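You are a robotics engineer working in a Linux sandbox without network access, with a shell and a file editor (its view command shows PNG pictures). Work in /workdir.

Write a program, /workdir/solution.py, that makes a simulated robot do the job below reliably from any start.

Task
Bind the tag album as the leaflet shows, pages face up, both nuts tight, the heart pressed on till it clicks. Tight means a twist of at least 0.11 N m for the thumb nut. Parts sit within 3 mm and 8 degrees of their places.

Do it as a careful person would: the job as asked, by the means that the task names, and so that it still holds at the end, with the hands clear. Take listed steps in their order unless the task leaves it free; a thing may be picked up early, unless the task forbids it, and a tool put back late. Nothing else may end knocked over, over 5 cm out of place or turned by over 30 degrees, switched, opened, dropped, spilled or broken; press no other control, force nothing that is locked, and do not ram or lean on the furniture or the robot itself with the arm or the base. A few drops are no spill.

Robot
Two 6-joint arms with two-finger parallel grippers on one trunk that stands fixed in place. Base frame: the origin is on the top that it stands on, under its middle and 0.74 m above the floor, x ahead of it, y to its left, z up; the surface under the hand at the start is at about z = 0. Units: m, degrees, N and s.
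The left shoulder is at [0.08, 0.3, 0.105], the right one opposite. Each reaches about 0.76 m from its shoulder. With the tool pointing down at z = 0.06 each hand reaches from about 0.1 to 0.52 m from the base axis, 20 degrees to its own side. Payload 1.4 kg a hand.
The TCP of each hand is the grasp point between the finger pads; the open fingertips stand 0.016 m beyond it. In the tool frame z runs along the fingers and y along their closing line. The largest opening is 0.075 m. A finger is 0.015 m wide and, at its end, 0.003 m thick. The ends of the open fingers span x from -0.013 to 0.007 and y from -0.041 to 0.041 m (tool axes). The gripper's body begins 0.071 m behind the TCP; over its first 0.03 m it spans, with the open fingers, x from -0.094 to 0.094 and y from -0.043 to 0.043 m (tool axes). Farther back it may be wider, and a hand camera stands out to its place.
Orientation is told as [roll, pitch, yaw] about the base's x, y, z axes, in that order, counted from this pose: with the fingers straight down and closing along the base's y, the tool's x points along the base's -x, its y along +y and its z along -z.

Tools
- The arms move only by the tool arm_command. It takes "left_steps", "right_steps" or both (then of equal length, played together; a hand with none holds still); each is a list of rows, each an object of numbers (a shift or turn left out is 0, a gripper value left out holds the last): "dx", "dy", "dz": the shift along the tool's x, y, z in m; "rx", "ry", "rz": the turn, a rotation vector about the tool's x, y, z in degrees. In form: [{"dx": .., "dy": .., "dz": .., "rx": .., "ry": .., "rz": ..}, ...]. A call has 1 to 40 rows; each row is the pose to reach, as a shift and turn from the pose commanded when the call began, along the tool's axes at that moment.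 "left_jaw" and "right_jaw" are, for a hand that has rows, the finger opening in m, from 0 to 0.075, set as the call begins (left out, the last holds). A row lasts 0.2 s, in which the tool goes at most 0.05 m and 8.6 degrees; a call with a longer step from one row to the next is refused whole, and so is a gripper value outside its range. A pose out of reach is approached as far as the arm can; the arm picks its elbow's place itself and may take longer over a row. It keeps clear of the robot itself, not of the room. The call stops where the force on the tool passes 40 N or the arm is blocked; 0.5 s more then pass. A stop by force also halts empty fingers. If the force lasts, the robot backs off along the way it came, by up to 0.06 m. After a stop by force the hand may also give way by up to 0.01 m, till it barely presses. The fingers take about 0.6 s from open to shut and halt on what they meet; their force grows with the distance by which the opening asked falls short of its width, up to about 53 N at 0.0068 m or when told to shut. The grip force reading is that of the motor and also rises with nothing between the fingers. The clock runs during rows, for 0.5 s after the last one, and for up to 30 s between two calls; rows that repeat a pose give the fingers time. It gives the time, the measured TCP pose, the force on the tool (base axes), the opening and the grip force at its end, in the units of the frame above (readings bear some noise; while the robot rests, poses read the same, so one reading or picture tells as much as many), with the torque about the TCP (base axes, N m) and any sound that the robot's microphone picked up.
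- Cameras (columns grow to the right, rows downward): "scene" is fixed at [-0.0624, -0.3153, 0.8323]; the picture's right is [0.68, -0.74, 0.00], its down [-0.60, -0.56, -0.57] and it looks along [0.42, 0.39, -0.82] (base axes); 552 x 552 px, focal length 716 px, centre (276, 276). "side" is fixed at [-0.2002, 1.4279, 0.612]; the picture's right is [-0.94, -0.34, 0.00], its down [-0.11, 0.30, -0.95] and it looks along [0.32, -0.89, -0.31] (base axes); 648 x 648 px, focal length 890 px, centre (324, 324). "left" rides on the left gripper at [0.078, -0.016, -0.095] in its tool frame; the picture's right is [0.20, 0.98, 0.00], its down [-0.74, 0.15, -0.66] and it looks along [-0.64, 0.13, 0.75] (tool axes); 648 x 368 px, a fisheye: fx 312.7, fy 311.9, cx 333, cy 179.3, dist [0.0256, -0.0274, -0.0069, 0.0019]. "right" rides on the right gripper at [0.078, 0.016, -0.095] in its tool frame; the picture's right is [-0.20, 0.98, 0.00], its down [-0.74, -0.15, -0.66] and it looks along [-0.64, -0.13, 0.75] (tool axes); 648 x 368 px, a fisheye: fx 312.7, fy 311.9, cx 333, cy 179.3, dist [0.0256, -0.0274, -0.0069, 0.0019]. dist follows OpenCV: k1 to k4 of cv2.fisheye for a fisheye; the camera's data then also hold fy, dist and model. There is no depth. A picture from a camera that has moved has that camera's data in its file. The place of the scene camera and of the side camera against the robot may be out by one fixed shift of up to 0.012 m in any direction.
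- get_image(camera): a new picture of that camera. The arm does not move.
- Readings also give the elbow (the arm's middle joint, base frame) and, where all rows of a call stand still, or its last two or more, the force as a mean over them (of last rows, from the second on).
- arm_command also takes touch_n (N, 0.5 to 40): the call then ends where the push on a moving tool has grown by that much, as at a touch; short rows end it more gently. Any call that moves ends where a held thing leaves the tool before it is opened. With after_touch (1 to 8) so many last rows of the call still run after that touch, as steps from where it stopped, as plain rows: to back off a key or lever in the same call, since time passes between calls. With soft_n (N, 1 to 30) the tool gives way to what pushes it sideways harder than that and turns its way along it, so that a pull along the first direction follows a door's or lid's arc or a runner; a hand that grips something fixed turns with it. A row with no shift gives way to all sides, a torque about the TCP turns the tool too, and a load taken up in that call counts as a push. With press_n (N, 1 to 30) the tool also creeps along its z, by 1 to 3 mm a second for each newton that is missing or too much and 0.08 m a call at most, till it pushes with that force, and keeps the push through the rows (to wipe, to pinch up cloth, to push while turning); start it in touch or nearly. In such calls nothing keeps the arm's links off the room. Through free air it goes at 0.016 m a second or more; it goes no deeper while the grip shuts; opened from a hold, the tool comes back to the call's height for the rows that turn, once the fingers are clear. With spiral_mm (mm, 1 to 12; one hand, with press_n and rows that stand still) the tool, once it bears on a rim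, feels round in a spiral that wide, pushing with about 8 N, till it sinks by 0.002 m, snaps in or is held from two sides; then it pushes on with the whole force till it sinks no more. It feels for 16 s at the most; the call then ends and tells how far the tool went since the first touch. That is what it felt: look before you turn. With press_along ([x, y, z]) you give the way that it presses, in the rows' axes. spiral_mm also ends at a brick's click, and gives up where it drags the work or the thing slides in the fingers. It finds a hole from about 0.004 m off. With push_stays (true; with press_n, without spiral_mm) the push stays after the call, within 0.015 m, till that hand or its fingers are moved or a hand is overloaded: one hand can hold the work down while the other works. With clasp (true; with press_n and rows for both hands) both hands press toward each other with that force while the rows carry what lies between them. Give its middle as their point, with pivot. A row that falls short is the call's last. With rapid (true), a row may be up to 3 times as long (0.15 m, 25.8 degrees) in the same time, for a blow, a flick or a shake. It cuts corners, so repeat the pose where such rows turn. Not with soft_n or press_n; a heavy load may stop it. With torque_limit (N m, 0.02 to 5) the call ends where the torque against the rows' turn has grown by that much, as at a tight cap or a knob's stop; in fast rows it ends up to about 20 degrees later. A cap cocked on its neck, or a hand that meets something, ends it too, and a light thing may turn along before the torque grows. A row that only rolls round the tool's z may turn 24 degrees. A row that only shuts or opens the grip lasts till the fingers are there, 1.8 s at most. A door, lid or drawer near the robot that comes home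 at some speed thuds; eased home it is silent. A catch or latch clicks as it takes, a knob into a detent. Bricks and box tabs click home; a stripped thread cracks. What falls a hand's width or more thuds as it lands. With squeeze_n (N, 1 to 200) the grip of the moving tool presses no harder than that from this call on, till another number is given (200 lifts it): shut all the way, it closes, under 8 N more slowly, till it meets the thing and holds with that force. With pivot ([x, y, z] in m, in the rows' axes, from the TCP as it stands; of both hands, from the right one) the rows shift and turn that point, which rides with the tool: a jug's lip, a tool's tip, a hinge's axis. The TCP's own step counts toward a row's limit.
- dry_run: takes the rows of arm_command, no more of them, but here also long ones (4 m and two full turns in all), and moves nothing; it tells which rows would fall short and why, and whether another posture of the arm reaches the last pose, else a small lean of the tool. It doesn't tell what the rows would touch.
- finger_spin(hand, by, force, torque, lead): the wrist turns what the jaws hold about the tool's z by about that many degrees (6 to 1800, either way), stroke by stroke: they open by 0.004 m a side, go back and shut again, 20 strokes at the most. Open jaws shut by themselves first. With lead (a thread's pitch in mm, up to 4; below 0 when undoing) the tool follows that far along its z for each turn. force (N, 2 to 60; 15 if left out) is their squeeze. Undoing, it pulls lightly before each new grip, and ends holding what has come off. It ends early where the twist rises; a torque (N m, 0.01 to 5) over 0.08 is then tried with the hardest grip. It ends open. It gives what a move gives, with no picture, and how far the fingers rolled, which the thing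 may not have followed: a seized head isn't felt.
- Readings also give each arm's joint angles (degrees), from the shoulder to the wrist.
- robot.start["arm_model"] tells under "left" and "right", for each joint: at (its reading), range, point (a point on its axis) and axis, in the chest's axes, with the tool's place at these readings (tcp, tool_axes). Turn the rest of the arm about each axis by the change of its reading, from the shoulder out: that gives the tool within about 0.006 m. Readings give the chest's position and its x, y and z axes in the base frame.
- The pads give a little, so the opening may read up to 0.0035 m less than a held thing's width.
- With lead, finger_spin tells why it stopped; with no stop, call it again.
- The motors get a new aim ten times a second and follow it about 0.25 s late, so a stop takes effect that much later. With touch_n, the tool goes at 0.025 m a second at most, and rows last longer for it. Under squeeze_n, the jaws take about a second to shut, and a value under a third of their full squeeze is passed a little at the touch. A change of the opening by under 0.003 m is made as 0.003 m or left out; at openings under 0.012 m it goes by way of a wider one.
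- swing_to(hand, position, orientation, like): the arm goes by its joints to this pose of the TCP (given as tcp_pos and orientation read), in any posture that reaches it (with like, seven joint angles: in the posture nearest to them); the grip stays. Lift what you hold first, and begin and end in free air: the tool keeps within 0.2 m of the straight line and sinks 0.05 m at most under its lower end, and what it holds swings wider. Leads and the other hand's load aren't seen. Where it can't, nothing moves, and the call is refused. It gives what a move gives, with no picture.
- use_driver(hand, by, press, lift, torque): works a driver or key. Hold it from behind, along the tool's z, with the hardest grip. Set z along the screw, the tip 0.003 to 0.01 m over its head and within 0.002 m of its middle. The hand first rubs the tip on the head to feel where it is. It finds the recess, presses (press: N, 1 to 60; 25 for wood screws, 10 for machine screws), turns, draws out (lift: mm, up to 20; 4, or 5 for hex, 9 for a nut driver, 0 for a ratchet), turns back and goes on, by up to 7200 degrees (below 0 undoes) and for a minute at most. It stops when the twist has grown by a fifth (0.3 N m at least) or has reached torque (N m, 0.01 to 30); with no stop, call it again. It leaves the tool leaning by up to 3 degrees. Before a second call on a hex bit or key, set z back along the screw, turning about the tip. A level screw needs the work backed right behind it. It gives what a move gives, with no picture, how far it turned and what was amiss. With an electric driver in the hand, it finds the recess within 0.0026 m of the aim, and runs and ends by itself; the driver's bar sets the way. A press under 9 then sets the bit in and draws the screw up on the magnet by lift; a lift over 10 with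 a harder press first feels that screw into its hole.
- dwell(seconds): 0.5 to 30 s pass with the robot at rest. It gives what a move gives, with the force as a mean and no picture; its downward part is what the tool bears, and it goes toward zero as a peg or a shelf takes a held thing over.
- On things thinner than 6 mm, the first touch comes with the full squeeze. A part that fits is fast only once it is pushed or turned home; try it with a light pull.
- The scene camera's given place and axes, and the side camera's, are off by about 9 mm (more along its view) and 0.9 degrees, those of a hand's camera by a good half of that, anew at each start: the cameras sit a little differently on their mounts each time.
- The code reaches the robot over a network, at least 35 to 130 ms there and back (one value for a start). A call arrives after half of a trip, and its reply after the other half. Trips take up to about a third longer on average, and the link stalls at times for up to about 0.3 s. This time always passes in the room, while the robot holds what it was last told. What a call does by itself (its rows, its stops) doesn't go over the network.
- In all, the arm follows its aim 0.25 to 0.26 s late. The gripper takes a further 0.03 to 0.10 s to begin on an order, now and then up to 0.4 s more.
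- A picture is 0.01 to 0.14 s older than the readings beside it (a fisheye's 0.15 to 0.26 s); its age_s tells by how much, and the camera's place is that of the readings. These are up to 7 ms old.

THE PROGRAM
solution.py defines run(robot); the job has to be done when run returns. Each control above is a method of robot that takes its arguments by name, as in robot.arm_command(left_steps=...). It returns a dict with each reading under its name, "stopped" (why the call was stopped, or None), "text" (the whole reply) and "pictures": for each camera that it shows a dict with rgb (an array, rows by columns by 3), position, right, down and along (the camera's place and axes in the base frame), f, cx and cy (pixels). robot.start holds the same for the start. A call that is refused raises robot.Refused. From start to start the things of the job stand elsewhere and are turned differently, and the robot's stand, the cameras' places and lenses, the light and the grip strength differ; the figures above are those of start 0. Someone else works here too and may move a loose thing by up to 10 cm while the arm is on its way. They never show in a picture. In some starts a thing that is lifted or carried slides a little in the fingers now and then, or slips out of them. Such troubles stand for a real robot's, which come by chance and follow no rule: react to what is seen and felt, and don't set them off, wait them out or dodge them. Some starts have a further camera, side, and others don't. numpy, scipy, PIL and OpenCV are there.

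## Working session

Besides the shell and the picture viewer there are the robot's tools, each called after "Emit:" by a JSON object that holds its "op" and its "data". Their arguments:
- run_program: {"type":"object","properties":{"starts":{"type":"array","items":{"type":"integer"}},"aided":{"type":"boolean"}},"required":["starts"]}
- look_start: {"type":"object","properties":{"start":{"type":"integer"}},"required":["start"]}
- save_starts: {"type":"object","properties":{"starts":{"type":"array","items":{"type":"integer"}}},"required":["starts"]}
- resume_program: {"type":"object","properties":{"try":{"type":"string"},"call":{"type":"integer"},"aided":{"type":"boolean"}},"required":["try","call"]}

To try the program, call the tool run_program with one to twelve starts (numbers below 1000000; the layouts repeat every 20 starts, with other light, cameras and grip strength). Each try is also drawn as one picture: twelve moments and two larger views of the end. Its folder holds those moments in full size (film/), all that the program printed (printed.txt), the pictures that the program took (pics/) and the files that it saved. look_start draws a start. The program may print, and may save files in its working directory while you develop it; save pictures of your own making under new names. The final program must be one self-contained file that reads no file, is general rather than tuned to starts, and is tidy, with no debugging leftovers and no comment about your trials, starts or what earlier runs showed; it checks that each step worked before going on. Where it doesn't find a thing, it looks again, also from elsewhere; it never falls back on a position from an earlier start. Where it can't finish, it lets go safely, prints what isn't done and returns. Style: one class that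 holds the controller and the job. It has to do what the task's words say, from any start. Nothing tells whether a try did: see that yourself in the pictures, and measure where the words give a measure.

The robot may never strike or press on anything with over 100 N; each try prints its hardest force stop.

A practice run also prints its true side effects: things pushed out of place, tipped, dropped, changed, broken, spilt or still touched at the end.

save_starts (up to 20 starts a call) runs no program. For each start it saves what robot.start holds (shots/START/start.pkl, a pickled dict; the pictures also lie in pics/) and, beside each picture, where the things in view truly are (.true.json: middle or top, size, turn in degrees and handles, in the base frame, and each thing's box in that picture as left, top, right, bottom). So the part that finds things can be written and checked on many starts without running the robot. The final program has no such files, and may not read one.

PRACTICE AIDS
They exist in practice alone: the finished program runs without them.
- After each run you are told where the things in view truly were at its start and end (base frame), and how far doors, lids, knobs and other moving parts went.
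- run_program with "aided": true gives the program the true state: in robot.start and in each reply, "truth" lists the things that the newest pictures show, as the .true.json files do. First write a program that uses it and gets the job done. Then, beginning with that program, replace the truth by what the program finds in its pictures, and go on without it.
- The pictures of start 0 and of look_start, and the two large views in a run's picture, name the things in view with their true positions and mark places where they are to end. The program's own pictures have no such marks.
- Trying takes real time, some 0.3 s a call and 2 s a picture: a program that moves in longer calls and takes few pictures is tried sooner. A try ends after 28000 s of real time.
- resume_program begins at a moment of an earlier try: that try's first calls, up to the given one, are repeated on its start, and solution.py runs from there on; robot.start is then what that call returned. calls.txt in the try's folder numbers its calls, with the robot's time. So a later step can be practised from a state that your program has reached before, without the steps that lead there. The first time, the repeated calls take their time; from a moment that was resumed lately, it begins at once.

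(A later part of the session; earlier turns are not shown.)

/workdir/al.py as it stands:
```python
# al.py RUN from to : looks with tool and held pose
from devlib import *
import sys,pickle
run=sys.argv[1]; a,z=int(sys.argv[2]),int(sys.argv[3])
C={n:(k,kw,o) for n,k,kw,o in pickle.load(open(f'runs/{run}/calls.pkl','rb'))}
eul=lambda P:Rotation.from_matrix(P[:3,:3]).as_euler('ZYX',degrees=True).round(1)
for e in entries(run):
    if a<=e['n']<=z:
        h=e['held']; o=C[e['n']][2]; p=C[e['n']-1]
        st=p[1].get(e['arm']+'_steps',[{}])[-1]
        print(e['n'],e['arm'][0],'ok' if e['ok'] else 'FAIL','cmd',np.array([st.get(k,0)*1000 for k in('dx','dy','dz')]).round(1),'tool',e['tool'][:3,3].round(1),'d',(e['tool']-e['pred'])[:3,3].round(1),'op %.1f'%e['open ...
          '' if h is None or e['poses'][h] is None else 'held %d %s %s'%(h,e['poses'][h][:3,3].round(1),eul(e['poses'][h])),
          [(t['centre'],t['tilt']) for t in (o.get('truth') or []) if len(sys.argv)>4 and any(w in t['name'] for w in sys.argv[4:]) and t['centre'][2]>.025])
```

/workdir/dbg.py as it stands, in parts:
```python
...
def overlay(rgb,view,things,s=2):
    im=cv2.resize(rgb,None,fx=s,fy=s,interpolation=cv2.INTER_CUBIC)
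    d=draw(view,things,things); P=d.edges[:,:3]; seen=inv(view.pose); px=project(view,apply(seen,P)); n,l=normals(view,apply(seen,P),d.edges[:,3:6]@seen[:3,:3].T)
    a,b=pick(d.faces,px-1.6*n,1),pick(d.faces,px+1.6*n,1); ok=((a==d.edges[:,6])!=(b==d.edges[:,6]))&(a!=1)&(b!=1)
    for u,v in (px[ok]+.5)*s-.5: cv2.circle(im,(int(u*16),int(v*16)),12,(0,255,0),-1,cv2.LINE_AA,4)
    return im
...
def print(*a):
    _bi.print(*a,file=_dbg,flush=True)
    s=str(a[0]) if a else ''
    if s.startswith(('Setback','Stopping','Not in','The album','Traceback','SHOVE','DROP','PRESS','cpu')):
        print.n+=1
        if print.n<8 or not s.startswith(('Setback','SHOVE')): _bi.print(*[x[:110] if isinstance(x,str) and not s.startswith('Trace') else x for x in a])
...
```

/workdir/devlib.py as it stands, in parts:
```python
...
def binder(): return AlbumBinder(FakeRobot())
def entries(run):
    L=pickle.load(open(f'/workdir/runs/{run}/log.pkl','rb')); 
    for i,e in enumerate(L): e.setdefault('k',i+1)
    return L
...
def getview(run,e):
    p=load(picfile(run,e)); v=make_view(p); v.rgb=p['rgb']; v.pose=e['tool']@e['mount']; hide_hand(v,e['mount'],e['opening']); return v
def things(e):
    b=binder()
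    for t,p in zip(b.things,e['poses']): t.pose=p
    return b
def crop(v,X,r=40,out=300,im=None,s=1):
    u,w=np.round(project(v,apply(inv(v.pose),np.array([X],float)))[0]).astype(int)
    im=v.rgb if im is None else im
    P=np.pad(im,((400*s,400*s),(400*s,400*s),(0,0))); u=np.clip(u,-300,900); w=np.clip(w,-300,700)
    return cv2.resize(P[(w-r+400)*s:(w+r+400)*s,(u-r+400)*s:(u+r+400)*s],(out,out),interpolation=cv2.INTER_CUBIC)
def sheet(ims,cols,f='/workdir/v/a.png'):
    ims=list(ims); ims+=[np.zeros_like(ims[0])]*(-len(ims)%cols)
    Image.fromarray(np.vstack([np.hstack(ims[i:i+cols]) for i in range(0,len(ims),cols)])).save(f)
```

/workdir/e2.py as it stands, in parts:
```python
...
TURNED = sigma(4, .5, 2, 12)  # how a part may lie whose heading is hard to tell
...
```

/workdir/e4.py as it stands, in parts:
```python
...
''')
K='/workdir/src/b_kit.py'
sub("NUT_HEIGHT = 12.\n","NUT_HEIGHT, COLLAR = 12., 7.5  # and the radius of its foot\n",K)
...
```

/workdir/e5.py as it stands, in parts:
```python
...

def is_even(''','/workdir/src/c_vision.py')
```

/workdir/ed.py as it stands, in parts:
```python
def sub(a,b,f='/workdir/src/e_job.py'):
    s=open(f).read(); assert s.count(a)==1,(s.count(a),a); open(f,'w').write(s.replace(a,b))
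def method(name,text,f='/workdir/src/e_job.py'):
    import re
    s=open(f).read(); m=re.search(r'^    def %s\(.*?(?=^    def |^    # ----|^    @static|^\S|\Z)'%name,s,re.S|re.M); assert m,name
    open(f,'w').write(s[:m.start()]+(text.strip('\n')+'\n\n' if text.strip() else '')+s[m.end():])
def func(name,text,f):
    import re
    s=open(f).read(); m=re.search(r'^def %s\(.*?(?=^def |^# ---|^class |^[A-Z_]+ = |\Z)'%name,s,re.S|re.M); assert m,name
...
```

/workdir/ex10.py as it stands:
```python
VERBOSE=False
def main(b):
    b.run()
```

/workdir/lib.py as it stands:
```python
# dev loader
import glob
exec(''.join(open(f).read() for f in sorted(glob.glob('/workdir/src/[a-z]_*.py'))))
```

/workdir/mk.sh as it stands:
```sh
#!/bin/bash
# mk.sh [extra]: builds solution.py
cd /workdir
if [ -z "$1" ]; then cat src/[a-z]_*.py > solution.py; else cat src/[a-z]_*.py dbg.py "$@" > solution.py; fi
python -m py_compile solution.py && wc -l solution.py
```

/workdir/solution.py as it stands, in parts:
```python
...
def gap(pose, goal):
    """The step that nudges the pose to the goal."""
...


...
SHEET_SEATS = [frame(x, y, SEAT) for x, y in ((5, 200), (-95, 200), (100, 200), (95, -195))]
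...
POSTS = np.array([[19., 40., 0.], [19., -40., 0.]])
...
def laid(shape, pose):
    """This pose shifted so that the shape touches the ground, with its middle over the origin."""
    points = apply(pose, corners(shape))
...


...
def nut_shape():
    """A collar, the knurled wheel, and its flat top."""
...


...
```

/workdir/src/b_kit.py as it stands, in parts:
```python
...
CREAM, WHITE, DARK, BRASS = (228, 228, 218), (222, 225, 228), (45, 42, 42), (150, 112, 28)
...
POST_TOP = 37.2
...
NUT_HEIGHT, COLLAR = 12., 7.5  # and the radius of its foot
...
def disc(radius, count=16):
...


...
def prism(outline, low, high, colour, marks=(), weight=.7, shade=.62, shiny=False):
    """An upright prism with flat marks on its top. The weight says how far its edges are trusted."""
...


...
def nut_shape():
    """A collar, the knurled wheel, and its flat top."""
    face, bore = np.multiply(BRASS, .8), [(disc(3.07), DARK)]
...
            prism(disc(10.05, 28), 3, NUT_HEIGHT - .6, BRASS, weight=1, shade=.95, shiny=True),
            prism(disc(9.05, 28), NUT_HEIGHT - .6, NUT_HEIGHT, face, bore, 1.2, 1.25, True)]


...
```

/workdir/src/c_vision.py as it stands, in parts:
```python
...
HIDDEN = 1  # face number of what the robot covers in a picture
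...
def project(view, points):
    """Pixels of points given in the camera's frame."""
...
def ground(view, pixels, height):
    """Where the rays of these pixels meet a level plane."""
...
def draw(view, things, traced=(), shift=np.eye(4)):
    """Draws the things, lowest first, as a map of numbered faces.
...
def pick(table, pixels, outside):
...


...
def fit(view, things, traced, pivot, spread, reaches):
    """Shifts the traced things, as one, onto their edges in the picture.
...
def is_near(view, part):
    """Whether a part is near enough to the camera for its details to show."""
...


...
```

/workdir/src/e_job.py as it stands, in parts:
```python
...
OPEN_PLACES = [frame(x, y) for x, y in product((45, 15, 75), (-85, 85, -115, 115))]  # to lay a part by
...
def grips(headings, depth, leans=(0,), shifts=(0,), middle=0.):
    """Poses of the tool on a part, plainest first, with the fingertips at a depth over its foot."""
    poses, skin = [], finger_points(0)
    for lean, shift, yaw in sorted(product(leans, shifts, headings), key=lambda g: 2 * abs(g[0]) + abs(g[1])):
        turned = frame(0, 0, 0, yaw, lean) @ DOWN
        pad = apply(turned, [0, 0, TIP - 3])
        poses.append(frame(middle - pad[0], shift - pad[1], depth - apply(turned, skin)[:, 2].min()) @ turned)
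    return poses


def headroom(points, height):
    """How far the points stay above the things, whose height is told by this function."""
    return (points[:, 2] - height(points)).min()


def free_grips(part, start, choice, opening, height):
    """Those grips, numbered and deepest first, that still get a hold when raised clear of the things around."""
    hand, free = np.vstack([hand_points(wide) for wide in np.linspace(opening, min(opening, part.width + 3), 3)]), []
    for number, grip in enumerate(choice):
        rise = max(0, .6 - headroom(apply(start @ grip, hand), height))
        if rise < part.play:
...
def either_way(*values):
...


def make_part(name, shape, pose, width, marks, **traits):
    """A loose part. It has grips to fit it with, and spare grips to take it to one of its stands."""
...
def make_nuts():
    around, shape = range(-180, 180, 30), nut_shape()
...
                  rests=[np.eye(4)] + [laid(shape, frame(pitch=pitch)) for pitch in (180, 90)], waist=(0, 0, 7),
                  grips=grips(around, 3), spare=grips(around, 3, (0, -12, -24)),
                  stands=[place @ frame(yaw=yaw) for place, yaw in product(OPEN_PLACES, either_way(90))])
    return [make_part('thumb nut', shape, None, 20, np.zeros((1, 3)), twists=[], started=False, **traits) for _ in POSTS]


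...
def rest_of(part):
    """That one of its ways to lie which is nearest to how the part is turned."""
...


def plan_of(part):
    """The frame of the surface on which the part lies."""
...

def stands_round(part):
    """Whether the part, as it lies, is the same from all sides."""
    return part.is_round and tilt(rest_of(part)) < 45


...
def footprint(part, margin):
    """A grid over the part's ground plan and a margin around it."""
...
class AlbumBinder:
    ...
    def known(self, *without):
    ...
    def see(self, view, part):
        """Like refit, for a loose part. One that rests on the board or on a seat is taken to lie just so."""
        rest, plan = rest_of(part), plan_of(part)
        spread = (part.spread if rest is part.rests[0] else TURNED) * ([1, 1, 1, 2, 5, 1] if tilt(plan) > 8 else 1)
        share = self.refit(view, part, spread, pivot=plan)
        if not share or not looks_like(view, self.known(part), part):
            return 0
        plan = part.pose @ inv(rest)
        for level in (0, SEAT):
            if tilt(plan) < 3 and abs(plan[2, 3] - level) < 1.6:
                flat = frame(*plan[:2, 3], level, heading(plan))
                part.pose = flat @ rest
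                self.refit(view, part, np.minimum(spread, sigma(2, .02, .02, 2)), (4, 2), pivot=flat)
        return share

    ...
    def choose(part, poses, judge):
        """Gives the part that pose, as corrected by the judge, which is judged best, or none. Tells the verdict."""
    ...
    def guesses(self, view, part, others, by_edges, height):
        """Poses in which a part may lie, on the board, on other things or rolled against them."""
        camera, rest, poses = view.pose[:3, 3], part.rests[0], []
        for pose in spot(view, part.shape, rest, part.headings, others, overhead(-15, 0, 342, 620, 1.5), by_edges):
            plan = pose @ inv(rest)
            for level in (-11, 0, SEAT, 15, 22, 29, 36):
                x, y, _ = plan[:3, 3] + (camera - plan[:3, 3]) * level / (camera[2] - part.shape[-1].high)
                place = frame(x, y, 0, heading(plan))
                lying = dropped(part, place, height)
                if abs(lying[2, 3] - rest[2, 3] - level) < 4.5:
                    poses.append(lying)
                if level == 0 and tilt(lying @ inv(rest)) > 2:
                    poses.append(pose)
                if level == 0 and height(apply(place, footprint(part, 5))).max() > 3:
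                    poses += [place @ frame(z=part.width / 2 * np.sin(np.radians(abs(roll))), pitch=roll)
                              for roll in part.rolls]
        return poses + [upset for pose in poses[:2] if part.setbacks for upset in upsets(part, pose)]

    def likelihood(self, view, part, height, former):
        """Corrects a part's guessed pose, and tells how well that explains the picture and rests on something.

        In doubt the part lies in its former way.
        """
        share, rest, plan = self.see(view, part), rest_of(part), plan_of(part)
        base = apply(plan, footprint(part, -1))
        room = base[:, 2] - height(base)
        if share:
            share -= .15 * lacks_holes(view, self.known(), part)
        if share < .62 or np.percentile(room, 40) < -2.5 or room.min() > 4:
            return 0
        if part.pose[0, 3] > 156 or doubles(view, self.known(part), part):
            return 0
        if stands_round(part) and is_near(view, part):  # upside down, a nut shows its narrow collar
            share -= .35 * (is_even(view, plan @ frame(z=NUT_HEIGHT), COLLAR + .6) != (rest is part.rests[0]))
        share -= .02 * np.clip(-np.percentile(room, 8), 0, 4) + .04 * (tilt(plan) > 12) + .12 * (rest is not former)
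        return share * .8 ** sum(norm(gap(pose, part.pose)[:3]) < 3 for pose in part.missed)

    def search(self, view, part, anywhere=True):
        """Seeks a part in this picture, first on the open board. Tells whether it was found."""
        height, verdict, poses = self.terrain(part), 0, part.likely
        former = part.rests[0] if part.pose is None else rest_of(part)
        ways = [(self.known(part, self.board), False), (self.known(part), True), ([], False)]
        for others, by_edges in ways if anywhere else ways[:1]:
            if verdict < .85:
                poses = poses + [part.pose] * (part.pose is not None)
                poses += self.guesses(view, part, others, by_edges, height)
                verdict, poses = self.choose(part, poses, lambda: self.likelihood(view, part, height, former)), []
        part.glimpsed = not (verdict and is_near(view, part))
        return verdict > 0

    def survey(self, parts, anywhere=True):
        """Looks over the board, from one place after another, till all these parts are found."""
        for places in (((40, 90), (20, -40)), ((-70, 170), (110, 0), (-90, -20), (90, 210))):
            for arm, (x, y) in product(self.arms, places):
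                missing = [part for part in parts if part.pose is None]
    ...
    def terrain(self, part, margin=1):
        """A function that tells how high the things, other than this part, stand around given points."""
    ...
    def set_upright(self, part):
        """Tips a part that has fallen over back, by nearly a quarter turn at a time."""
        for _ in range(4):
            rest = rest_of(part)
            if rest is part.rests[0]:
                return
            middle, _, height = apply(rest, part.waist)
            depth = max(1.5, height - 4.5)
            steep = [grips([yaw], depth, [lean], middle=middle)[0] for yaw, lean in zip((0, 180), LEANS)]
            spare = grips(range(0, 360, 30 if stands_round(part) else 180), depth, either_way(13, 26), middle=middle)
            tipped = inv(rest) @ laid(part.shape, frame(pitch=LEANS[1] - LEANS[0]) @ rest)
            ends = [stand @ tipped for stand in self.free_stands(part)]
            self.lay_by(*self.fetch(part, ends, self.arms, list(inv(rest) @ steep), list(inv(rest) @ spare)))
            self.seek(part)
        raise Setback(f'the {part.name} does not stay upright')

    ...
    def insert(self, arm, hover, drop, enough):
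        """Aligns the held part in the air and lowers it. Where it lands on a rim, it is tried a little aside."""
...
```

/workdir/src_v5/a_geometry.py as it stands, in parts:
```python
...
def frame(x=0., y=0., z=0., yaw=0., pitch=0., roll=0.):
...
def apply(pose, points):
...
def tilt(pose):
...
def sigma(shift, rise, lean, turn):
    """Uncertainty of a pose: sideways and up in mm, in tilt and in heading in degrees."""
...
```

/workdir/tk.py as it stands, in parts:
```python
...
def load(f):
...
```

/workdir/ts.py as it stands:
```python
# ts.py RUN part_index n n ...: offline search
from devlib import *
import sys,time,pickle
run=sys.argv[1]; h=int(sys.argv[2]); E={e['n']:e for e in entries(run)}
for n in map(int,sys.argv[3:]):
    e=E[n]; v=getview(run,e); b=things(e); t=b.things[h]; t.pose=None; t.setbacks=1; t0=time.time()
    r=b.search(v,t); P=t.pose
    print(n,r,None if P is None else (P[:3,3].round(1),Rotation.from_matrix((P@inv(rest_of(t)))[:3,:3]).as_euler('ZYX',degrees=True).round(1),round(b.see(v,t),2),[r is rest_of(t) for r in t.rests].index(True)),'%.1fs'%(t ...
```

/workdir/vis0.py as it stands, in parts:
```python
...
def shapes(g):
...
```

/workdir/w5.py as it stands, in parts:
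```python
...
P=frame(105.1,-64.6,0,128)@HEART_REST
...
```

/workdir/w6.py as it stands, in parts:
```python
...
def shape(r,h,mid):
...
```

```bash
cd /workdir; cat > e11.py <<'E'
from ed import *
V='/workdir/src/c_vision.py'
func('looks_like','''
def hues(colours):
    return colours / (colours.sum(-1, keepdims=True) + 20)


def hue_misses(seen, meant, glare):
    """How far hues lie from those meant, with these paled more and more by glare."""
    return [norm(seen - meant - pale * (.32 - meant), axis=-1) for pale in np.linspace(0, glare, 4)]


def looks_like(view, others, part):
    """Whether the picture's colours, brightness and glare aside, are those of a part, not of what is behind it."""
    front, behind = draw(view, others + [part]), draw(view, others)
    mine = np.array([owner is part for owner in front.owners])[front.faces]
    if not mine.any():
        return False
    seen, meant, rival = map(hues, (view.image[mine], front.colours[front.faces[mine]], behind.colours[behind.faces[mine]]))
    miss = np.median(hue_misses(seen, meant, part.glare), axis=1).min()
    return miss < min(.15, np.median(norm(seen - rival, axis=1)) + .02)


def stains(view, others, part, count=2):
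    """The middle pixels of the largest patches on the kit that have a part's colour and are none of the other things."""
    drawing, seen = draw(view, others), hues(view.image)
    miss = np.min(hue_misses(seen, hues(part.shape[-1].colour), part.glare / 2), 0)
    stray = (miss < .1) & (norm(seen - hues(drawing.colours)[drawing.faces], axis=2) > miss + .05)
    stray = cv2.morphologyEx((stray & (drawing.faces > HIDDEN)).astype(np.uint8), cv2.MORPH_OPEN, np.ones((5, 5)))
    _, _, stats, middles = cv2.connectedComponentsWithStats(stray)
    return middles[1:][np.argsort(-stats[1:, cv2.CC_STAT_AREA])[:count]]
''',V)
func('upsets','','/workdir/src/e_job.py')
func('stands_round','''
def stands_round(part, rest):
    """Whether the part, lying in this way, is the same from all sides."""
    return part.is_round and tilt(rest) < 45
''','/workdir/src/e_job.py')
sub("if stands_round(part) and is_near","if stands_round(part, rest) and is_near")
sub("30 if stands_round(part) else","30 if stands_round(part, rest) else")
sub('''        return poses + [upset for pose in poses[:2] if part.setbacks for upset in upsets(part, pose)]
''','''        return poses

    def upsets(self, view, part, height):
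        """Poses in which a small part may lie, any way up, wherever the picture has a stray patch of its colour."""
        levels, poses = np.arange(-11., POST_TOP + 1), []
        for pixel in stains(view, self.known(part), part):
            ray = ground(view, np.tile(pixel, (len(levels), 1)), levels[:, None] + 7)
            for (x, y, _), level, top in zip(ray, levels, height(ray)):
                if -.5 < top - level <= .5:
                    poses += [frame(x, y, top, yaw) @ rest for rest in part.rests
                              for yaw in range(0, 360, 360 if stands_round(part, rest) else 36)]
        return poses
''')
method('search','''
    def search(self, view, part, anywhere=True):
        """Seeks a part in this picture, first on the open board. Tells whether it was found."""
        height, verdict, poses = self.terrain(part), 0, part.likely
        former = part.rests[0] if part.pose is None else rest_of(part)
        ways = [lambda: self.guesses(view, part, self.known(part, self.board), False, height),
                lambda: self.guesses(view, part, self.known(part), True, height),
                lambda: self.guesses(view, part, [], False, height)]
        if part.setbacks and part.rests[1:]:
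            ways.insert(0, lambda: self.upsets(view, part, height))
        for way in ways if anywhere else ways[:1]:
            if verdict < .85:
                poses = poses + [part.pose] * (part.pose is not None) + way()
                verdict, poses = self.choose(part, poses, lambda: self.likelihood(view, part, height, former)), []
        part.glimpsed = not (verdict and is_near(view, part))
        return verdict > 0
''')
sub("slide=sigma(.4, 1.5, 1, .01), blur=.8,","slide=sigma(.4, 1.5, 1, .01), blur=.8, glare=.4,")
E
python e11.py; timeout 570 python evs.py nut heart | tail -32;  python ts.py 044_start21 13 270 279 283 348 259 263; python ts.py 047_start37 15 22 30 41 49 57 85 117
```

```text
036_start15 637 14 MISS (array([ 148., -146.,    6.]), 0) 
039_start10 492 13 MISS (array([-28.,  21.,  42.]), 0) 
039_start10 657 14 ok (array([-31., -27.,  42.]), 0) (array([-30., -27.,  49.]), -177, 4)
039_start10 822 15 ok (array([-14.,  -4.,  42.]), 90) (array([-16.,  -3.,  43.]), 173, 89)
039_start10 824 15 WRONG (array([-14.,  -4.,  42.]), 90) (array([  1., -18.,   5.]), 134, 26)
039_start10 827 15 WRONG (array([-14.,  -4.,  42.]), 90) (array([-1., 16.,  5.]), -29, 26)
039_start12 575 13 MISS (array([-13.,  22.,  40.]), 90) 
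039_start12 577 13 MISS (array([-13.,  22.,  40.]), 90) 
039_start12 580 13 WRONG (array([-13.,  22.,  40.]), 90) (array([-13.,  17.,  31.]), 0, 0)
039_start12 590 13 MISS (array([-13.,  22.,  40.]), 90) 
039_start12 600 13 MISS (array([-13.,  22.,  40.]), 90) 
039_start12 610 13 MISS (array([-13.,  22.,  40.]), 90) 
039_start12 619 13 MISS (array([-13.,  22.,  40.]), 90) 
039_start12 629 13 MISS (array([-13.,  22.,  40.]), 90) 
040_start28 600 15 MISS (array([132., -53.,   8.]), 26) 
[(('heart', 'MISS'), 1), (('heart', 'WRONG'), 2), (('heart', 'hidden'), 1), (('heart', 'ok'), 7), (('nut', 'MISS'), 9), (('nut', 'WRONG'), 1), (('nut', 'hidden'), 9), (('nut', 'ok'), 36)]
cpu mean 3.3 max 12.0
270 True (array([ 55.6, 111.4,   0. ]), array([-0.,  0., -0.]), np.float64(0.96), 0) 2.4s
279 True (array([ 56. , 112.1,  12. ]), array([-0.1, -0. , -0. ]), np.float64(0.89), 1) 5.4s
283 True (array([ 55.9, 111.7,  12. ]), array([ 0.2, -0. ,  0. ]), np.float64(0.75), 1) 5.0s
348 True (array([ 56.2, 112.1,  12. ]), array([-4.8, -0. ,  0. ]), np.float64(0.93), 1) 4.8s
259 True (array([110.8,  99.8,   0. ]), array([-0.,  0., -0.]), np.float64(0.85), 0) 2.6s
263 True (array([110.4,  99.9,   0. ]), array([-0.,  0., -0.]), np.float64(0.86), 0) 2.0s
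22 True (array([  11.1, -119. ,   12.1]), array([43.5,  0. ,  0. ]), np.float64(1.0), 2) 5.0s
30 True (array([  10.3, -119.7,   12.1]), array([44.,  0.,  0.]), np.float64(0.94), 2) 12.3s
41 True (array([  15.1, -117.1,    5.3]), array([131.1,  -0. ,  -0. ]), np.float64(0.77), 0) 8.9s
49 True (array([  18.4, -115.1,    5.3]), array([134.,   0.,   0.]), np.float64(0.71), 0) 7.9s
57 True (array([  16.4, -113.5,    9. ]), array([-44.5,   0. ,   0. ]), np.float64(0.85), 1) 8.0s
85 True (array([   8.9, -118.1,   12.1]), array([-3.9,  0. ,  0. ]), np.float64(0.84), 2) 7.7s
117 True (array([  18.1, -115.3,    5.3]), array([-2.7, -0. , -0. ]), np.float64(0.88), 0) 4.3s
```

```bash
cd /workdir; cat > w13.py <<'E'
from devlib import *
import sys
S=pickle.load(open('set.pkl','rb')); o=[]
for run,n in (('039_start10',492),('039_start10',824),('039_start10',827),('039_start12',575),('039_start12',580),('039_start12',590),('039_start12',600),('039_start12',619)):
    s=[s for s in S if s['run']==run and s['n']==n][0]; e={e['n']:e for e in entries(run)}[n]; v=getview(run,e)
    b=things(e); t=b.things[s['h']]; t.pose=None; t.setbacks=0; c=s['truth'][0]; H=b.terrain(t); print(run,n,c.round(),s['truth'][1]['tilt'],'true px',project(v,apply(inv(v.pose),c[None])).round(),'stains',stains(v,b.known(t),t).round().tolist())
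    R=[]
    for g in [g for g in b.upsets(v,t,H) if norm((g[:3,3]-c)[:2])<14]:
        t.pose=g; sh,(a,),(vis,)=fit(v,b.known(),[t],plan_of(t),TURNED,(10,6,3,2,2)); t.pose=P=sh@g; ll=looks_like(v,b.known(t),t); base=apply(plan_of(t),footprint(t,-1)); room=base[:,2]-H(base)
        t.pose=g; L=b.likelihood(v,t,H,t.rests[0])
        R.append((a/max(vis,14),'   %s t%d share %.2f vis %.0f like %s L %.2f room40 %.1f'%(P[:3,3].round(),tilt(P),a/max(vis,1e-9),vis,ll,L,np.percentile(room,40)),P))
    R.sort(key=lambda r:-r[0])
    for r in R[:2]: print(r[1])
    t.pose=R[0][2] if R else None
    o.append(crop(v,c,45,330,overlay(v.rgb,v,b.known(),3),3))
sheet(o,4)
E
python w13.py
```

```text
039_start10 492 [-28.  21.  42.] 0 true px [[486.  94.]] stains [[481.0, 88.0]]
   [-25.  18.  47.] t89 share 0.65 vis 17 like True L 0.53 room40 0.0
   [-23.  18.  47.] t89 share 0.59 vis 19 like True L 0.00 room40 0.1
039_start10 824 [-14.  -4.  42.] 90 true px [[294.  79.]] stains [[297.0, 83.0]]
   [-16.  -3.  43.] t89 share 0.79 vis 18 like True L 0.67 room40 -0.0
   [-7. -6. 43.] t89 share 0.63 vis 21 like True L 0.51 room40 0.1
039_start10 827 [-14.  -4.  42.] 90 true px [[376. 112.]] stains [[371.0, 113.0]]
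   [-12.  -5.  40.] t0 share 0.57 vis 24 like True L 0.00 room40 -0.1
   [-16.  -4.  43.] t89 share 0.55 vis 16 like True L 0.00 room40 -0.1
039_start12 575 [-13.  22.  40.] 90 true px [[291. 149.]] stains [[289.0, 149.0]]
   [-10.  18.  43.] t0 share 0.62 vis 16 like True L 0.00 room40 0.0
   [-14.  21.  41.] t89 share 0.59 vis 18 like True L 0.00 room40 -0.1
039_start12 580 [-13.  22.  40.] 90 true px [[396. 212.]] stains [[397.0, 214.0]]
   [-13.  27.  41.] t88 share 0.88 vis 21 like True L 0.76 room40 -0.1
   [-12.  27.  41.] t89 share 0.81 vis 23 like True L 0.69 room40 -0.1
039_start12 590 [-13.  22.  40.] 90 true px [[95. 98.]] stains [[94.0, 101.0]]
   [-21.  21.  43.] t0 share 0.63 vis 25 like True L 0.00 room40 -0.1
   [-19.  20.  31.] t0 share 0.59 vis 17 like True L 0.00 room40 -0.0
039_start12 600 [-13.  22.  40.] 90 true px [[97. 98.]] stains [[97.0, 102.0]]
   [-21.  21.  43.] t1 share 0.65 vis 25 like True L 0.00 room40 -0.0
   [-19.  20.  31.] t0 share 0.54 vis 16 like True L 0.00 room40 -0.0
039_start12 619 [-13.  22.  40.] 90 true px [[96. 98.]] stains [[96.0, 101.0], [334.0, 107.0]]
   [-21.  21.  43.] t1 share 0.65 vis 25 like True L 0.00 room40 -0.1
   [-19.  20.  31.] t0 share 0.58 vis 18 like True L 0.00 room40 -0.0
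```

View /workdir/v/a.png

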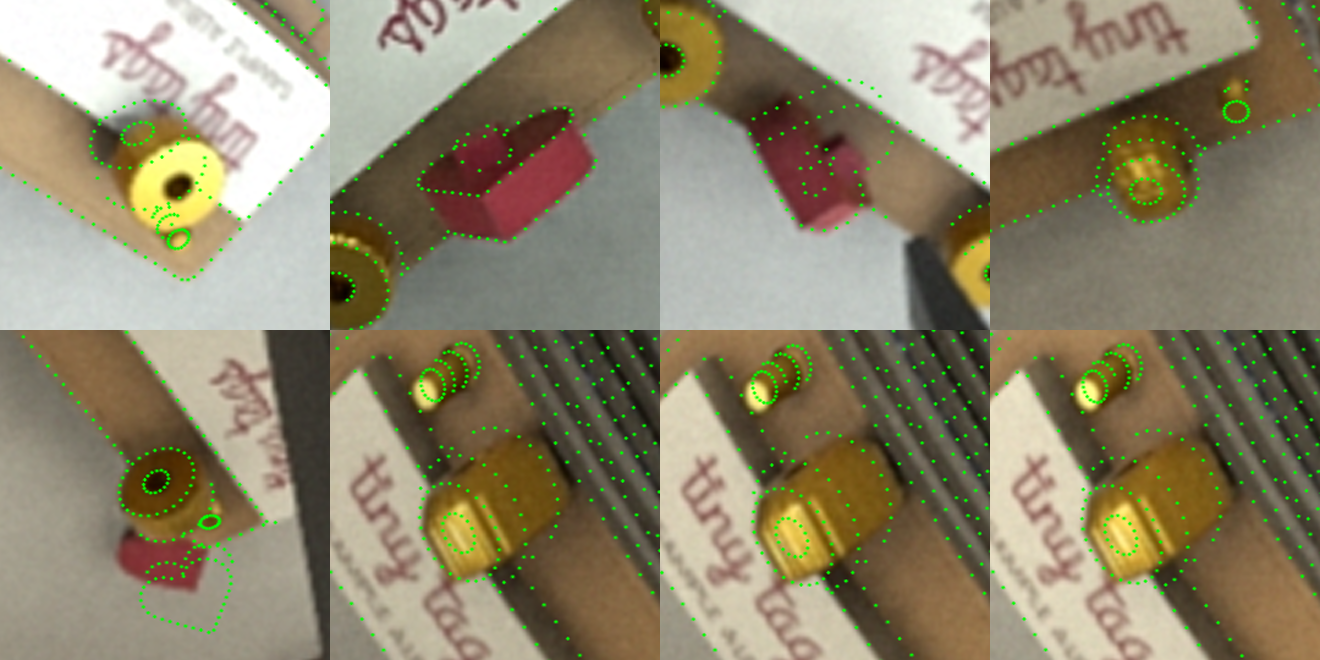

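```bash
cd /workdir; cp src/b_kit.py /tmp/b_kit.bak; cat > e12.py <<'E'
from ed import *
K='/workdir/src/b_kit.py'
sub('''    return [prism(disc(COLLAR, 28), 0, .6, face, bore, 1.2, 1.25, True),
''','''    return [prism(disc(COLLAR, 28), 0, 1.2, face, bore, 1.2, 1.25, True),
            prism(disc(8.3, 28), 1.2, 3, BRASS, weight=0, shade=.95, shiny=True),
''',K)
sub('"""A collar, the knurled wheel, and its flat top."""','"""A collar, a chamfer, the knurled wheel, and its flat top."""',K)
E
python e12.py;  timeout 570 python evs.py nut | tail -32;  python ts.py 044_start21 13 279 283 348 259 263;  python ts.py 045_start21 13 138 140 143 150 167 184 255 269; python w9.py | awk '/^U/{s+=$7; n++; if($7<m||!m)m=$7} END{print s/n,m}'; cp src/b_kit.py /tmp/b_kit.new; cp /tmp/b_kit.bak src/b_kit.py;  python w9.py | awk '/^U/{s+=$7; n++; if($7<m||!m)m=$7} END{print s/n,m}'; cp /tmp/b_kit.new src/b_kit.py
```

```text
036_start15 637 14 MISS (array([ 148., -146.,    6.]), 0) 
037_start0 459 13 WRONG (array([-17.,  39.,  36.]), 180) (array([-18.,  42.,  49.]), 180, 1)
039_start10 492 13 MISS (array([-28.,  21.,  42.]), 0) 
039_start10 657 14 ok (array([-31., -27.,  42.]), 0) (array([-30., -27.,  49.]), 180, 2)
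039_start12 575 13 MISS (array([-13.,  22.,  40.]), 90) 
039_start12 577 13 MISS (array([-13.,  22.,  40.]), 90) 
039_start12 580 13 WRONG (array([-13.,  22.,  40.]), 90) (array([-13.,  17.,  31.]), 0, 0)
039_start12 590 13 MISS (array([-13.,  22.,  40.]), 90) 
039_start12 600 13 MISS (array([-13.,  22.,  40.]), 90) 
039_start12 610 13 MISS (array([-13.,  22.,  40.]), 90) 
039_start12 619 13 MISS (array([-13.,  22.,  40.]), 90) 
039_start12 629 13 MISS (array([-13.,  22.,  40.]), 90) 
[(('nut', 'MISS'), 9), (('nut', 'WRONG'), 2), (('nut', 'hidden'), 9), (('nut', 'ok'), 35)]
cpu mean 2.9 max 6.5
279 True (array([ 56.1, 112.3,  12. ]), array([-1.6, -0. , -0. ]), np.float64(0.96), 1) 6.0s
283 True (array([ 56. , 111.7,  12. ]), array([ 0.6, -0. ,  0. ]), np.float64(0.75), 1) 5.4s
348 True (array([ 56.3, 112.3,  12. ]), array([-10.8,   0. ,   0. ]), np.float64(0.87), 1) 5.3s
259 True (array([110.8,  99.8,   0. ]), array([-0.,  0., -0.]), np.float64(0.85), 0) 3.2s
263 True (array([110.4,  99.9,   0. ]), array([-0.,  0., -0.]), np.float64(0.86), 0) 2.4s
138 True (array([ 82. , 124.4,  10.1]), array([-95.2,  -0. ,  -0. ]), 0, 2) 3.3s
140 False None 2.6s
143 True (array([ 80.8, 121.6,  10.1]), array([-82.9,  -0. ,  -0. ]), np.float64(0.95), 2) 2.3s
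150 True (array([ 81.7, 124.8,  10.1]), array([-90.6,   0. ,   0. ]), np.float64(0.9), 2) 5.8s
167 True (array([ 69.7, 116.1,  10.1]), array([3.4, 0. , 0. ]), np.float64(0.81), 2) 4.6s
184 True (array([ 69.3, 118.5,  10.1]), array([-0.4,  0. ,  0. ]), np.float64(0.87), 2) 5.4s
255 True (array([70.4, 82.3, 10.1]), array([-4.9, -0. , -0. ]), np.float64(0.79), 2) 4.0s
269 True (array([70.4, 82.1, 10.1]), array([-2.,  0.,  0.]), np.float64(0.79), 2) 4.4s
0.851667 0.59
0.851667 0.59
```

```bash
cd /workdir; cp /tmp/b_kit.bak src/b_kit.py; ./mk.sh; awk 'length>120{print FILENAME": "FNR": "length}' src/*.py; python - <<'E'
import re,ast
s=open('/workdir/solution.py').read(); t=ast.parse(s)
names=set()
for n in ast.walk(t):
    if isinstance(n,ast.FunctionDef): names.add(n.name)
for n in t.body:
    if isinstance(n,ast.Assign):
        for x in ast.walk(n.targets[0]):
            if isinstance(x,ast.Name): names.add(x.id)
print([n for n in names if len(re.findall(r'\b%s\b'%n,s))<2])
E
python -m pyflakes solution.py 2>&1 | head; for r in 041 044; do echo $r; grep -h "dips" runs/${r}_*/debug.txt | awk '{printf "%s ",$2}'; echo; done; grep -h Setback runs/044_*/debug.txt runs/041_*/debug.txt | sed 's/\[[0-9]*\]//' | cut -c1-70 | sort | uniq -c | sort -rn; grep -n -B3 -A3 catches runs/044_start35/debug.txt runs/044_start51/debug.txt | cut -c1-140
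```

```text
1764 solution.py
src/c_vision.py: 243: 124
src/c_vision.py: 249: 121
src/c_vision.py: 351: 121
src/e_job.py: 106: 122
src/e_job.py: 111: 124
src/e_job.py: 115: 121
src/e_job.py: 783: 123
['__init__']
python3.13: No module named pyflakes
041
3 2 2 2 2 2 2 10 4 8 2 4 3 2 4 6 3 8 8 2 2 3 8 2 4 6 3 2 3 3 4 3 2 
044
2 2 4 3 2 3 2 2 2 2 3 2 2 2 2 4 3 2 2 2 4 9 6 2 4 2 2 2 2 2 5 3 4 4 2 5 3 3 2 2 3 4 3 5 2 4 2 6 2 3 9 
     15 Setback: a place is out of reach .
     13 Setback: the thumb nut is not where it was seen .
     13 Setback: the heart is not where it was seen .
      8 Setback: the front cover does not go into its place .
      3 Setback: the front cover catches on the posts .
      2 Setback: the heart is out of reach .
      1 Setback: the spine strip catches on the posts .
      1 Setback: the right arm was stopped: stopped in row 6 (right hand): the
      1 Setback: the right arm was stopped: stopped in row 4 (right hand): the
      1 Setback: the left arm was stopped: stopped in row 8 (left hand): the h
      1 Setback: the left arm was stopped: stopped in row 4 (left hand): the h
      1 Setback: the left arm was stopped: stopped in row 3 (left hand): the h
      1 Setback: the left arm was stopped: stopped in row 15 (left hand): the 
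      1 Setback: the left arm was stopped: stopped in row 12 (left hand): the 
      1 Setback: the fingers have not closed on the thumb nut .
runs/044_start35/debug.txt-22-TAKE 209 spine strip right 32 [ 0.   0.  17.5] [-90.   0.   0.] ()
runs/044_start35/debug.txt-23-== front cover call 237 t 579
runs/044_start35/debug.txt-24-TAKE 239 front cover right 72 [ 0.  0. 15.] [90.  0.  0.] ()
runs/044_start35/debug.txt:25:Setback: the front cover catches on the posts [306].
runs/044_start35/debug.txt-26-TAKE 311 front cover right 72 [ 0.   0.  15.3] [90.  0.  0.] (0,)
runs/044_start35/debug.txt:27:Setback: the front cover catches on the posts [378].
runs/044_start35/debug.txt-28-== thumb nut call 381 t 913
runs/044_start35/debug.txt-29-  search 384 thumb nut (array([-13.43,  99.6 ,   0.  ]), 0, 0)
runs/044_start35/debug.txt-30-TAKE 393 thumb nut left 36 [ 0. -0. 20.] [-150.    0.    0.] ()
--
runs/044_start51/debug.txt-13-TAKE 96 blue page left 72 [  0. -20.  15.] [-90.   0.   0.] ()
runs/044_start51/debug.txt-14-== spine strip call 116 t 286
runs/044_start51/debug.txt-15-TAKE 118 spine strip left 32 [-0.   2.9 15.3] [-90. -12.   0.] ()
runs/044_start51/debug.txt:16:Setback: the spine strip catches on the posts [189].
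runs/044_start51/debug.txt-17-== pink page call 192 t 468
runs/044_start51/debug.txt-18-TAKE 194 pink page left 72 [  0. -20.  15.] [-90.   0.   0.] ()
runs/044_start51/debug.txt-19-  dips 3
```

```bash
cd /workdir; python al.py 044_start35 243 382 | cut -c1-170 | sed -E 's/ d \[[^]]*\] op [0-9.]+//' | awk 'NR<=22 || NR>66'; python al.py 044_start51 130 191 | sed -E 's/ d \[[^]]*\] op [0-9.]+//' | cut -c1-150 | awk 'NR<=12 || NR>28'
```

```text
243 r ok cmd [ 0.7  1.3 24.8] tool [  95.3 -195.    23.7]  []
246 r ok cmd [  0.3  -0.8 -22.5] tool [  95.5 -195.7   45.9] held 12 [  95.6 -195.7   30.2] [ 0.3 -0.6  0.1] []
248 r ok cmd [-202.6  126.   -22.4] tool [-35.1  -1.   66.1] held 12 [-35.   -1.   50.2] [ 0.1 -0.4  0.2] []
250 r ok cmd [-0.7 -0.1 10.4] tool [-35.1   0.   55.1] held 12 [-35.2   0.1  39.3] [-0.   0.1  0.1] []
252 r ok cmd [ 0.2 -0.3  6.9] tool [-34.6  -0.9  48.3] held 12 [-34.6  -1.2  32.5] [ 0.1  0.1 -0. ] []
254 r ok cmd [-0.9  0.7  8.1] tool [-34.2  -0.1  45.9] held 12 [-34.2  -0.5  30.2] [ 0.2 -0.3  0.3] []
256 r ok cmd [-0.4  1.1 -7.7] tool [-35.9  -0.2  48.1] held 12 [-35.8  -0.6  32.3] [ 0.  -0.3 -0.1] []
258 r ok cmd [0.1 0.1 7.8] tool [-35.6  -0.2  45.7] held 12 [-35.5  -0.6  30. ] [ 0.1 -0.7  0.3] []
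260 r ok cmd [-1.3 -0.3 -7.4] tool [-35.5  -0.1  47.3] held 12 [-35.5  -0.9  31.6] [-0.   0.1 -0.3] []
262 r ok cmd [-0.2  0.1  7.6] tool [-35.6   0.1  45.6] held 12 [-35.4  -0.6  29.9] [ 0.1 -0.8  0.4] []
264 r ok cmd [ 1.  -0.4 -7.6] tool [-35.6  -0.1  48. ] held 12 [-35.5  -1.   32.4] [-0.  -0.2 -0.1] []
266 r ok cmd [-0.2  0.3  7.7] tool [-35.4  -0.   45.6] held 12 [-35.2  -0.8  29.9] [ 0.1 -0.9  0.4] []
268 r ok cmd [-0.1 -1.5 -7.9] tool [-34.8   0.2  47.1] held 12 [-34.9  -0.8  31.4] [-0.1  0.1 -0.2] []
270 r ok cmd [-0.5  0.4  7.7] tool [-34.7   0.4  45.6] held 12 [-34.6  -0.5  29.9] [ 0.1 -0.6  0.4] []
272 r ok cmd [ 0.2  1.1 -7.5] tool [-35.2   0.5  46.9] held 12 [-35.3  -0.7  31.2] [ 0.1 -0.1 -0.3] []
274 r ok cmd [-0.4  0.3  7.8] tool [-35.    0.7  45.6] held 12 [-35.   -0.4  29.9] [ 0.  -0.7  0.3] []
276 r ok cmd [-0.7 -1.  -7.9] tool [-35.1   0.9  48. ] held 12 [-35.3  -0.5  32.3] [-0.3 -0.1 -0.4] []
278 r ok cmd [-0.4  0.6  7.5] tool [-34.8   0.9  45.8] held 12 [-34.8  -0.4  30. ] [ 0.  -0.5  0.3] []
280 r ok cmd [ 1.8 -0.7 -7.5] tool [-35.1   0.9  47.8] held 12 [-35.3  -0.6  32.1] [-0.   0.1 -0.1] []
282 r ok cmd [-0.4  0.4  7.6] tool [-34.8   0.8  45.8] held 12 [-34.8  -0.2  30. ] [ 0.2 -0.3  0. ] []
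284 r ok cmd [ 1.6  1.  -7.8] tool [-35.6   1.1  47.1] held 12 [-35.7  -0.   31.3] [-0.2 -0.2 -0.1] []
286 r ok cmd [-0.2  0.4  7.7] tool [-35.3   0.8  45.7] held 12 [-35.2  -0.3  29.8] [ 0.3 -0.7  0.1] []
381 r ok cmd [  3.3  -2.2 -38.3] tool [-34.1   2.7  75.6]  []
131 l ok cmd [-61.6 206.4  -3.2] tool [-17.6   1.   65.4] held 7 [-17.6  -0.7  50.2] [-0.2  0.   0.2] []
133 l ok cmd [ 2.4  1.4 10.2] tool [-16.3   1.6  54.8] held 7 [-16.3  -0.2  39.6] [ 0.   0.2 -0. ] []
135 l ok cmd [1.5 0.3 7. ] tool [-16.    1.9  47.8] held 7 [-16.    0.   32.4] [ 0.1  0.4 -0.1] []
137 l ok cmd [ 1.1 -0.1  8. ] tool [-16.    1.9  45.8] held 7 [-15.7  -0.   30.6] [ 0.3 -0.8  0.1] []
139 l ok cmd [-0.7 -0.  -7.4] tool [-16.7   1.6  47.6] held 7 [-16.7  -0.2  32.5] [ 0.  -0.1  0. ] []
141 l ok cmd [1.3 0.1 7.7] tool [-16.    2.   45.7] held 7 [-15.8   0.   30.6] [ 0.2 -0.5  0. ] []
143 l ok cmd [-0.7 -0.4 -7.9] tool [-17.    2.7  46.9] held 7 [-16.9   0.9  31.7] [-0.1  0.4  0.2] []
145 l ok cmd [1.  0.  7.7] tool [-16.1   2.   45.7] held 7 [-15.8  -0.1  30.7] [ 0.  -0.8  0. ] []
147 l ok cmd [-2.1 -0.2 -7.1] tool [-17.3   1.8  46.3] held 7 [-17.2  -0.3  31.4] [ 0.  -0.1  0. ] []
149 l ok cmd [1.5 0.6 7.7] tool [-16.8   1.6  45.6] held 7 [-16.7  -0.6  30.8] [ 0.2 -0.7 -0.2] []
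151 l ok cmd [-0.7  1.1 -7.6] tool [-15.9   2.3  46.7] held 7 [-15.8   0.4  31.5] [0.2 0.1 0.6] []
153 l ok cmd [1.6 0.4 7.3] tool [-15.9   2.5  45.6] held 7 [-15.8   0.3  30.6] [ 0.1 -0.6  0.1] []
187 l ok cmd [-1.8 -1.1 -7.3] tool [-16.2   3.6  45.7] held 7 [-16.4   0.6  31.3] [0.1 0.1 0.1] []
189 l ok cmd [1.9 0.1 7.6] tool [-16.    3.2  44.6] held 7 [-16.    0.   30.1] [ 0.3 -0.4 -0.7] []
```

```bash
cd /workdir; for p in c_vision.py:243 c_vision.py:249 c_vision.py:351 e_job.py:106 e_job.py:111 e_job.py:115 e_job.py:783; do sed -n ${p#*:}p src/${p%:*}; done; sed -n 108,118p src/e_job.py; sed -n 778,786p src/e_job.py
```

```text
    seen, meant, rival = map(hues, (view.image[mine], front.colours[front.faces[mine]], behind.colours[behind.faces[mine]]))
    """The middle pixels of the largest patches on the kit that have a part's colour and are none of the other things."""
    free = pick(cv2.dilate((covered | view.hidden).astype(np.uint8), np.ones((3, 3))), pixels, 1).reshape(area.size) == 0
    return [make_part(name, shape, seat, 56, POSTS, **traits) for (name, shape), seat in zip(shapes.items(), SHEET_SEATS)]
    traits = dict(is_round=True, headings=[0], spread=sigma(4, .4, 1, .01), slide=sigma(.4, 1.5, 1, .01), blur=.8, glare=.4,
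    return [make_part('thumb nut', shape, None, 20, np.zeros((1, 3)), twists=[], started=False, **traits) for _ in POSTS]
            spare = grips(range(0, 360, 30 if stands_round(part, rest) else 180), depth, either_way(13, 26), middle=middle)

def make_nuts():
    around, shape = range(-180, 180, 30), nut_shape()
    traits = dict(is_round=True, headings=[0], spread=sigma(4, .4, 1, .01), slide=sigma(.4, 1.5, 1, .01), blur=.8, glare=.4,
                  rests=[np.eye(4)] + [laid(shape, frame(pitch=pitch)) for pitch in (180, 90)], waist=(0, 0, 7),
                  grips=grips(around, 3), spare=grips(around, 3, (0, -12, -24)),
                  stands=[place @ frame(yaw=yaw) for place, yaw in product(OPEN_PLACES, either_way(90))])
    return [make_part('thumb nut', shape, None, 20, np.zeros((1, 3)), twists=[], started=False, **traits) for _ in POSTS]


def make_heart():
            if rest is part.rests[0]:
                return
            middle, _, height = apply(rest, part.waist)
            depth = max(1.5, height - 4.5)
            steep = [grips([yaw], depth, [lean], middle=middle)[0] for yaw, lean in zip((0, 180), LEANS)]
            spare = grips(range(0, 360, 30 if stands_round(part, rest) else 180), depth, either_way(13, 26), middle=middle)
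            tipped = inv(rest) @ laid(part.shape, frame(pitch=LEANS[1] - LEANS[0]) @ rest)
            ends = [stand @ tipped for stand in self.free_stands(part)]
            self.lay_by(*self.fetch(part, ends, self.arms, list(inv(rest) @ steep), list(inv(rest) @ spare)))
```

```bash
cd /workdir; cat > e13.py <<'E'
from ed import *
V='/workdir/src/c_vision.py'
sub('''    seen, meant, rival = map(hues, (view.image[mine], front.colours[front.faces[mine]], behind.colours[behind.faces[mine]]))
''','''    seen = hues(view.image[mine])
    meant, rival = (hues(drawing.colours[drawing.faces[mine]]) for drawing in (front, behind))
''',V)
sub("The middle pixels of the largest patches on the kit that have a part's colour and are none of the other things.","The middle pixels of the largest patches on the kit that have a part's colour, not the other things'.",V)
sub('''    free = pick(cv2.dilate((covered | view.hidden).astype(np.uint8), np.ones((3, 3))), pixels, 1).reshape(area.size) == 0
''','''    covered = cv2.dilate((covered | view.hidden).astype(np.uint8), np.ones((3, 3)))
    free = pick(covered, pixels, 1).reshape(area.size) == 0
''',V)
sub('''    return [make_part(name, shape, seat, 56, POSTS, **traits) for (name, shape), seat in zip(shapes.items(), SHEET_SEATS)]''','''    return [make_part(name, shapes[name], seat, 56, POSTS, **traits) for name, seat in zip(shapes, SHEET_SEATS)]''')
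func('make_nuts','''
def make_nuts():
    """A nut may fall on its top or on its side."""
    around, shape = range(-180, 180, 30), nut_shape()
    traits = dict(rests=[np.eye(4)] + [laid(shape, frame(pitch=pitch)) for pitch in (180, 90)], waist=(0, 0, 7),
                  is_round=True, headings=[0], spread=sigma(4, .4, 1, .01), slide=sigma(.4, 1.5, 1, .01),
                  blur=.8, glare=.4, twists=[], started=False,
                  grips=grips(around, 3), spare=grips(around, 3, (0, -12, -24)),
                  stands=[place @ frame(yaw=yaw) for place, yaw in product(OPEN_PLACES, either_way(90))])
    return [make_part('thumb nut', shape, None, 20, np.zeros((1, 3)), **traits) for _ in POSTS]
''','/workdir/src/e_job.py')
sub('''            spare = grips(range(0, 360, 30 if stands_round(part, rest) else 180), depth, either_way(13, 26), middle=middle)
''','''            around = range(0, 360, 30 if stands_round(part, rest) else 180)
            spare = grips(around, depth, either_way(13, 26), middle=middle)
''')
E
python e13.py; printf '\n\ndef run(robot):\n    AlbumBinder(robot).run()\n' > src/f_run.py; python - <<'E'
f='/workdir/src/e_job.py'; s=open(f).read(); open(f,'w').write(s.rstrip('\n')+'\n')
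E
./mk.sh; tail -8 solution.py; awk 'length>120' solution.py; cat > w14.py <<'E'
# first survey, offline: do the small parts come out where they did in the run?
from devlib import *
import re
from multiprocessing import Pool
cv2.setNumThreads(1)
def one(d):
    run=d[5:]; L=entries(run); t=open(d+'/debug.txt').read(); first=int(re.search(r'== spine strip call (\d+)',t)[1]); out=[]
    b=binder()
    for e in L:
        if e['n']>first: break
        if not e['ok']: continue
        v=getview(run,e)
        for p in [*b.nuts,b.heart]:
            if p.pose is None: b.search(v,p,False)
        last=e
    for k in (13,14,15):
        a,c=b.things[k].pose,last['poses'][k]
        if (a is None)!=(c is None) or a is not None and norm(gap(a,c)[:3])>2: out.append((k,None if a is None else a[:3,3].round(),None if c is None else c[:3,3].round()))
    return run,out
with Pool(2) as p:
    for r in p.map(one,sorted(glob.glob('runs/04[14]_*'))):
        if r[1]: print(r)
E
python w14.py
```

```text
1768 solution.py
        except (Setback, self.robot.Refused) as setback:
            print(f'Stopping: {setback}.')
        self.withdraw()
        print('Not in place: ' + ', '.join(step[1].name for step in steps) + '.' if steps else 'The album is bound.')


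def run(robot):
    AlbumBinder(robot).run()
('041_start26', [(15, array([122., -15.,   5.]), array([118., -20.,   6.]))])
('041_start33', [(15, array([60., 17.,  5.]), array([62., 17.,  2.]))])
('044_start27', [(15, array([ 36., -93.,   5.]), array([ 37., -95.,   3.]))])
('044_start35', [(15, array([74., 46.,  5.]), array([75., 45.,  3.]))])
('044_start51', [(15, array([  33., -175.,    5.]), array([  36., -179.,    1.]))])
('044_start53', [(15, array([60., 17.,  5.]), array([62., 17.,  2.]))])
```

```bash
cd /workdir; rm -rf src_v6; cp -r src src_v6; ./mk.sh ex10.py
```

```text
1867 solution.py
```

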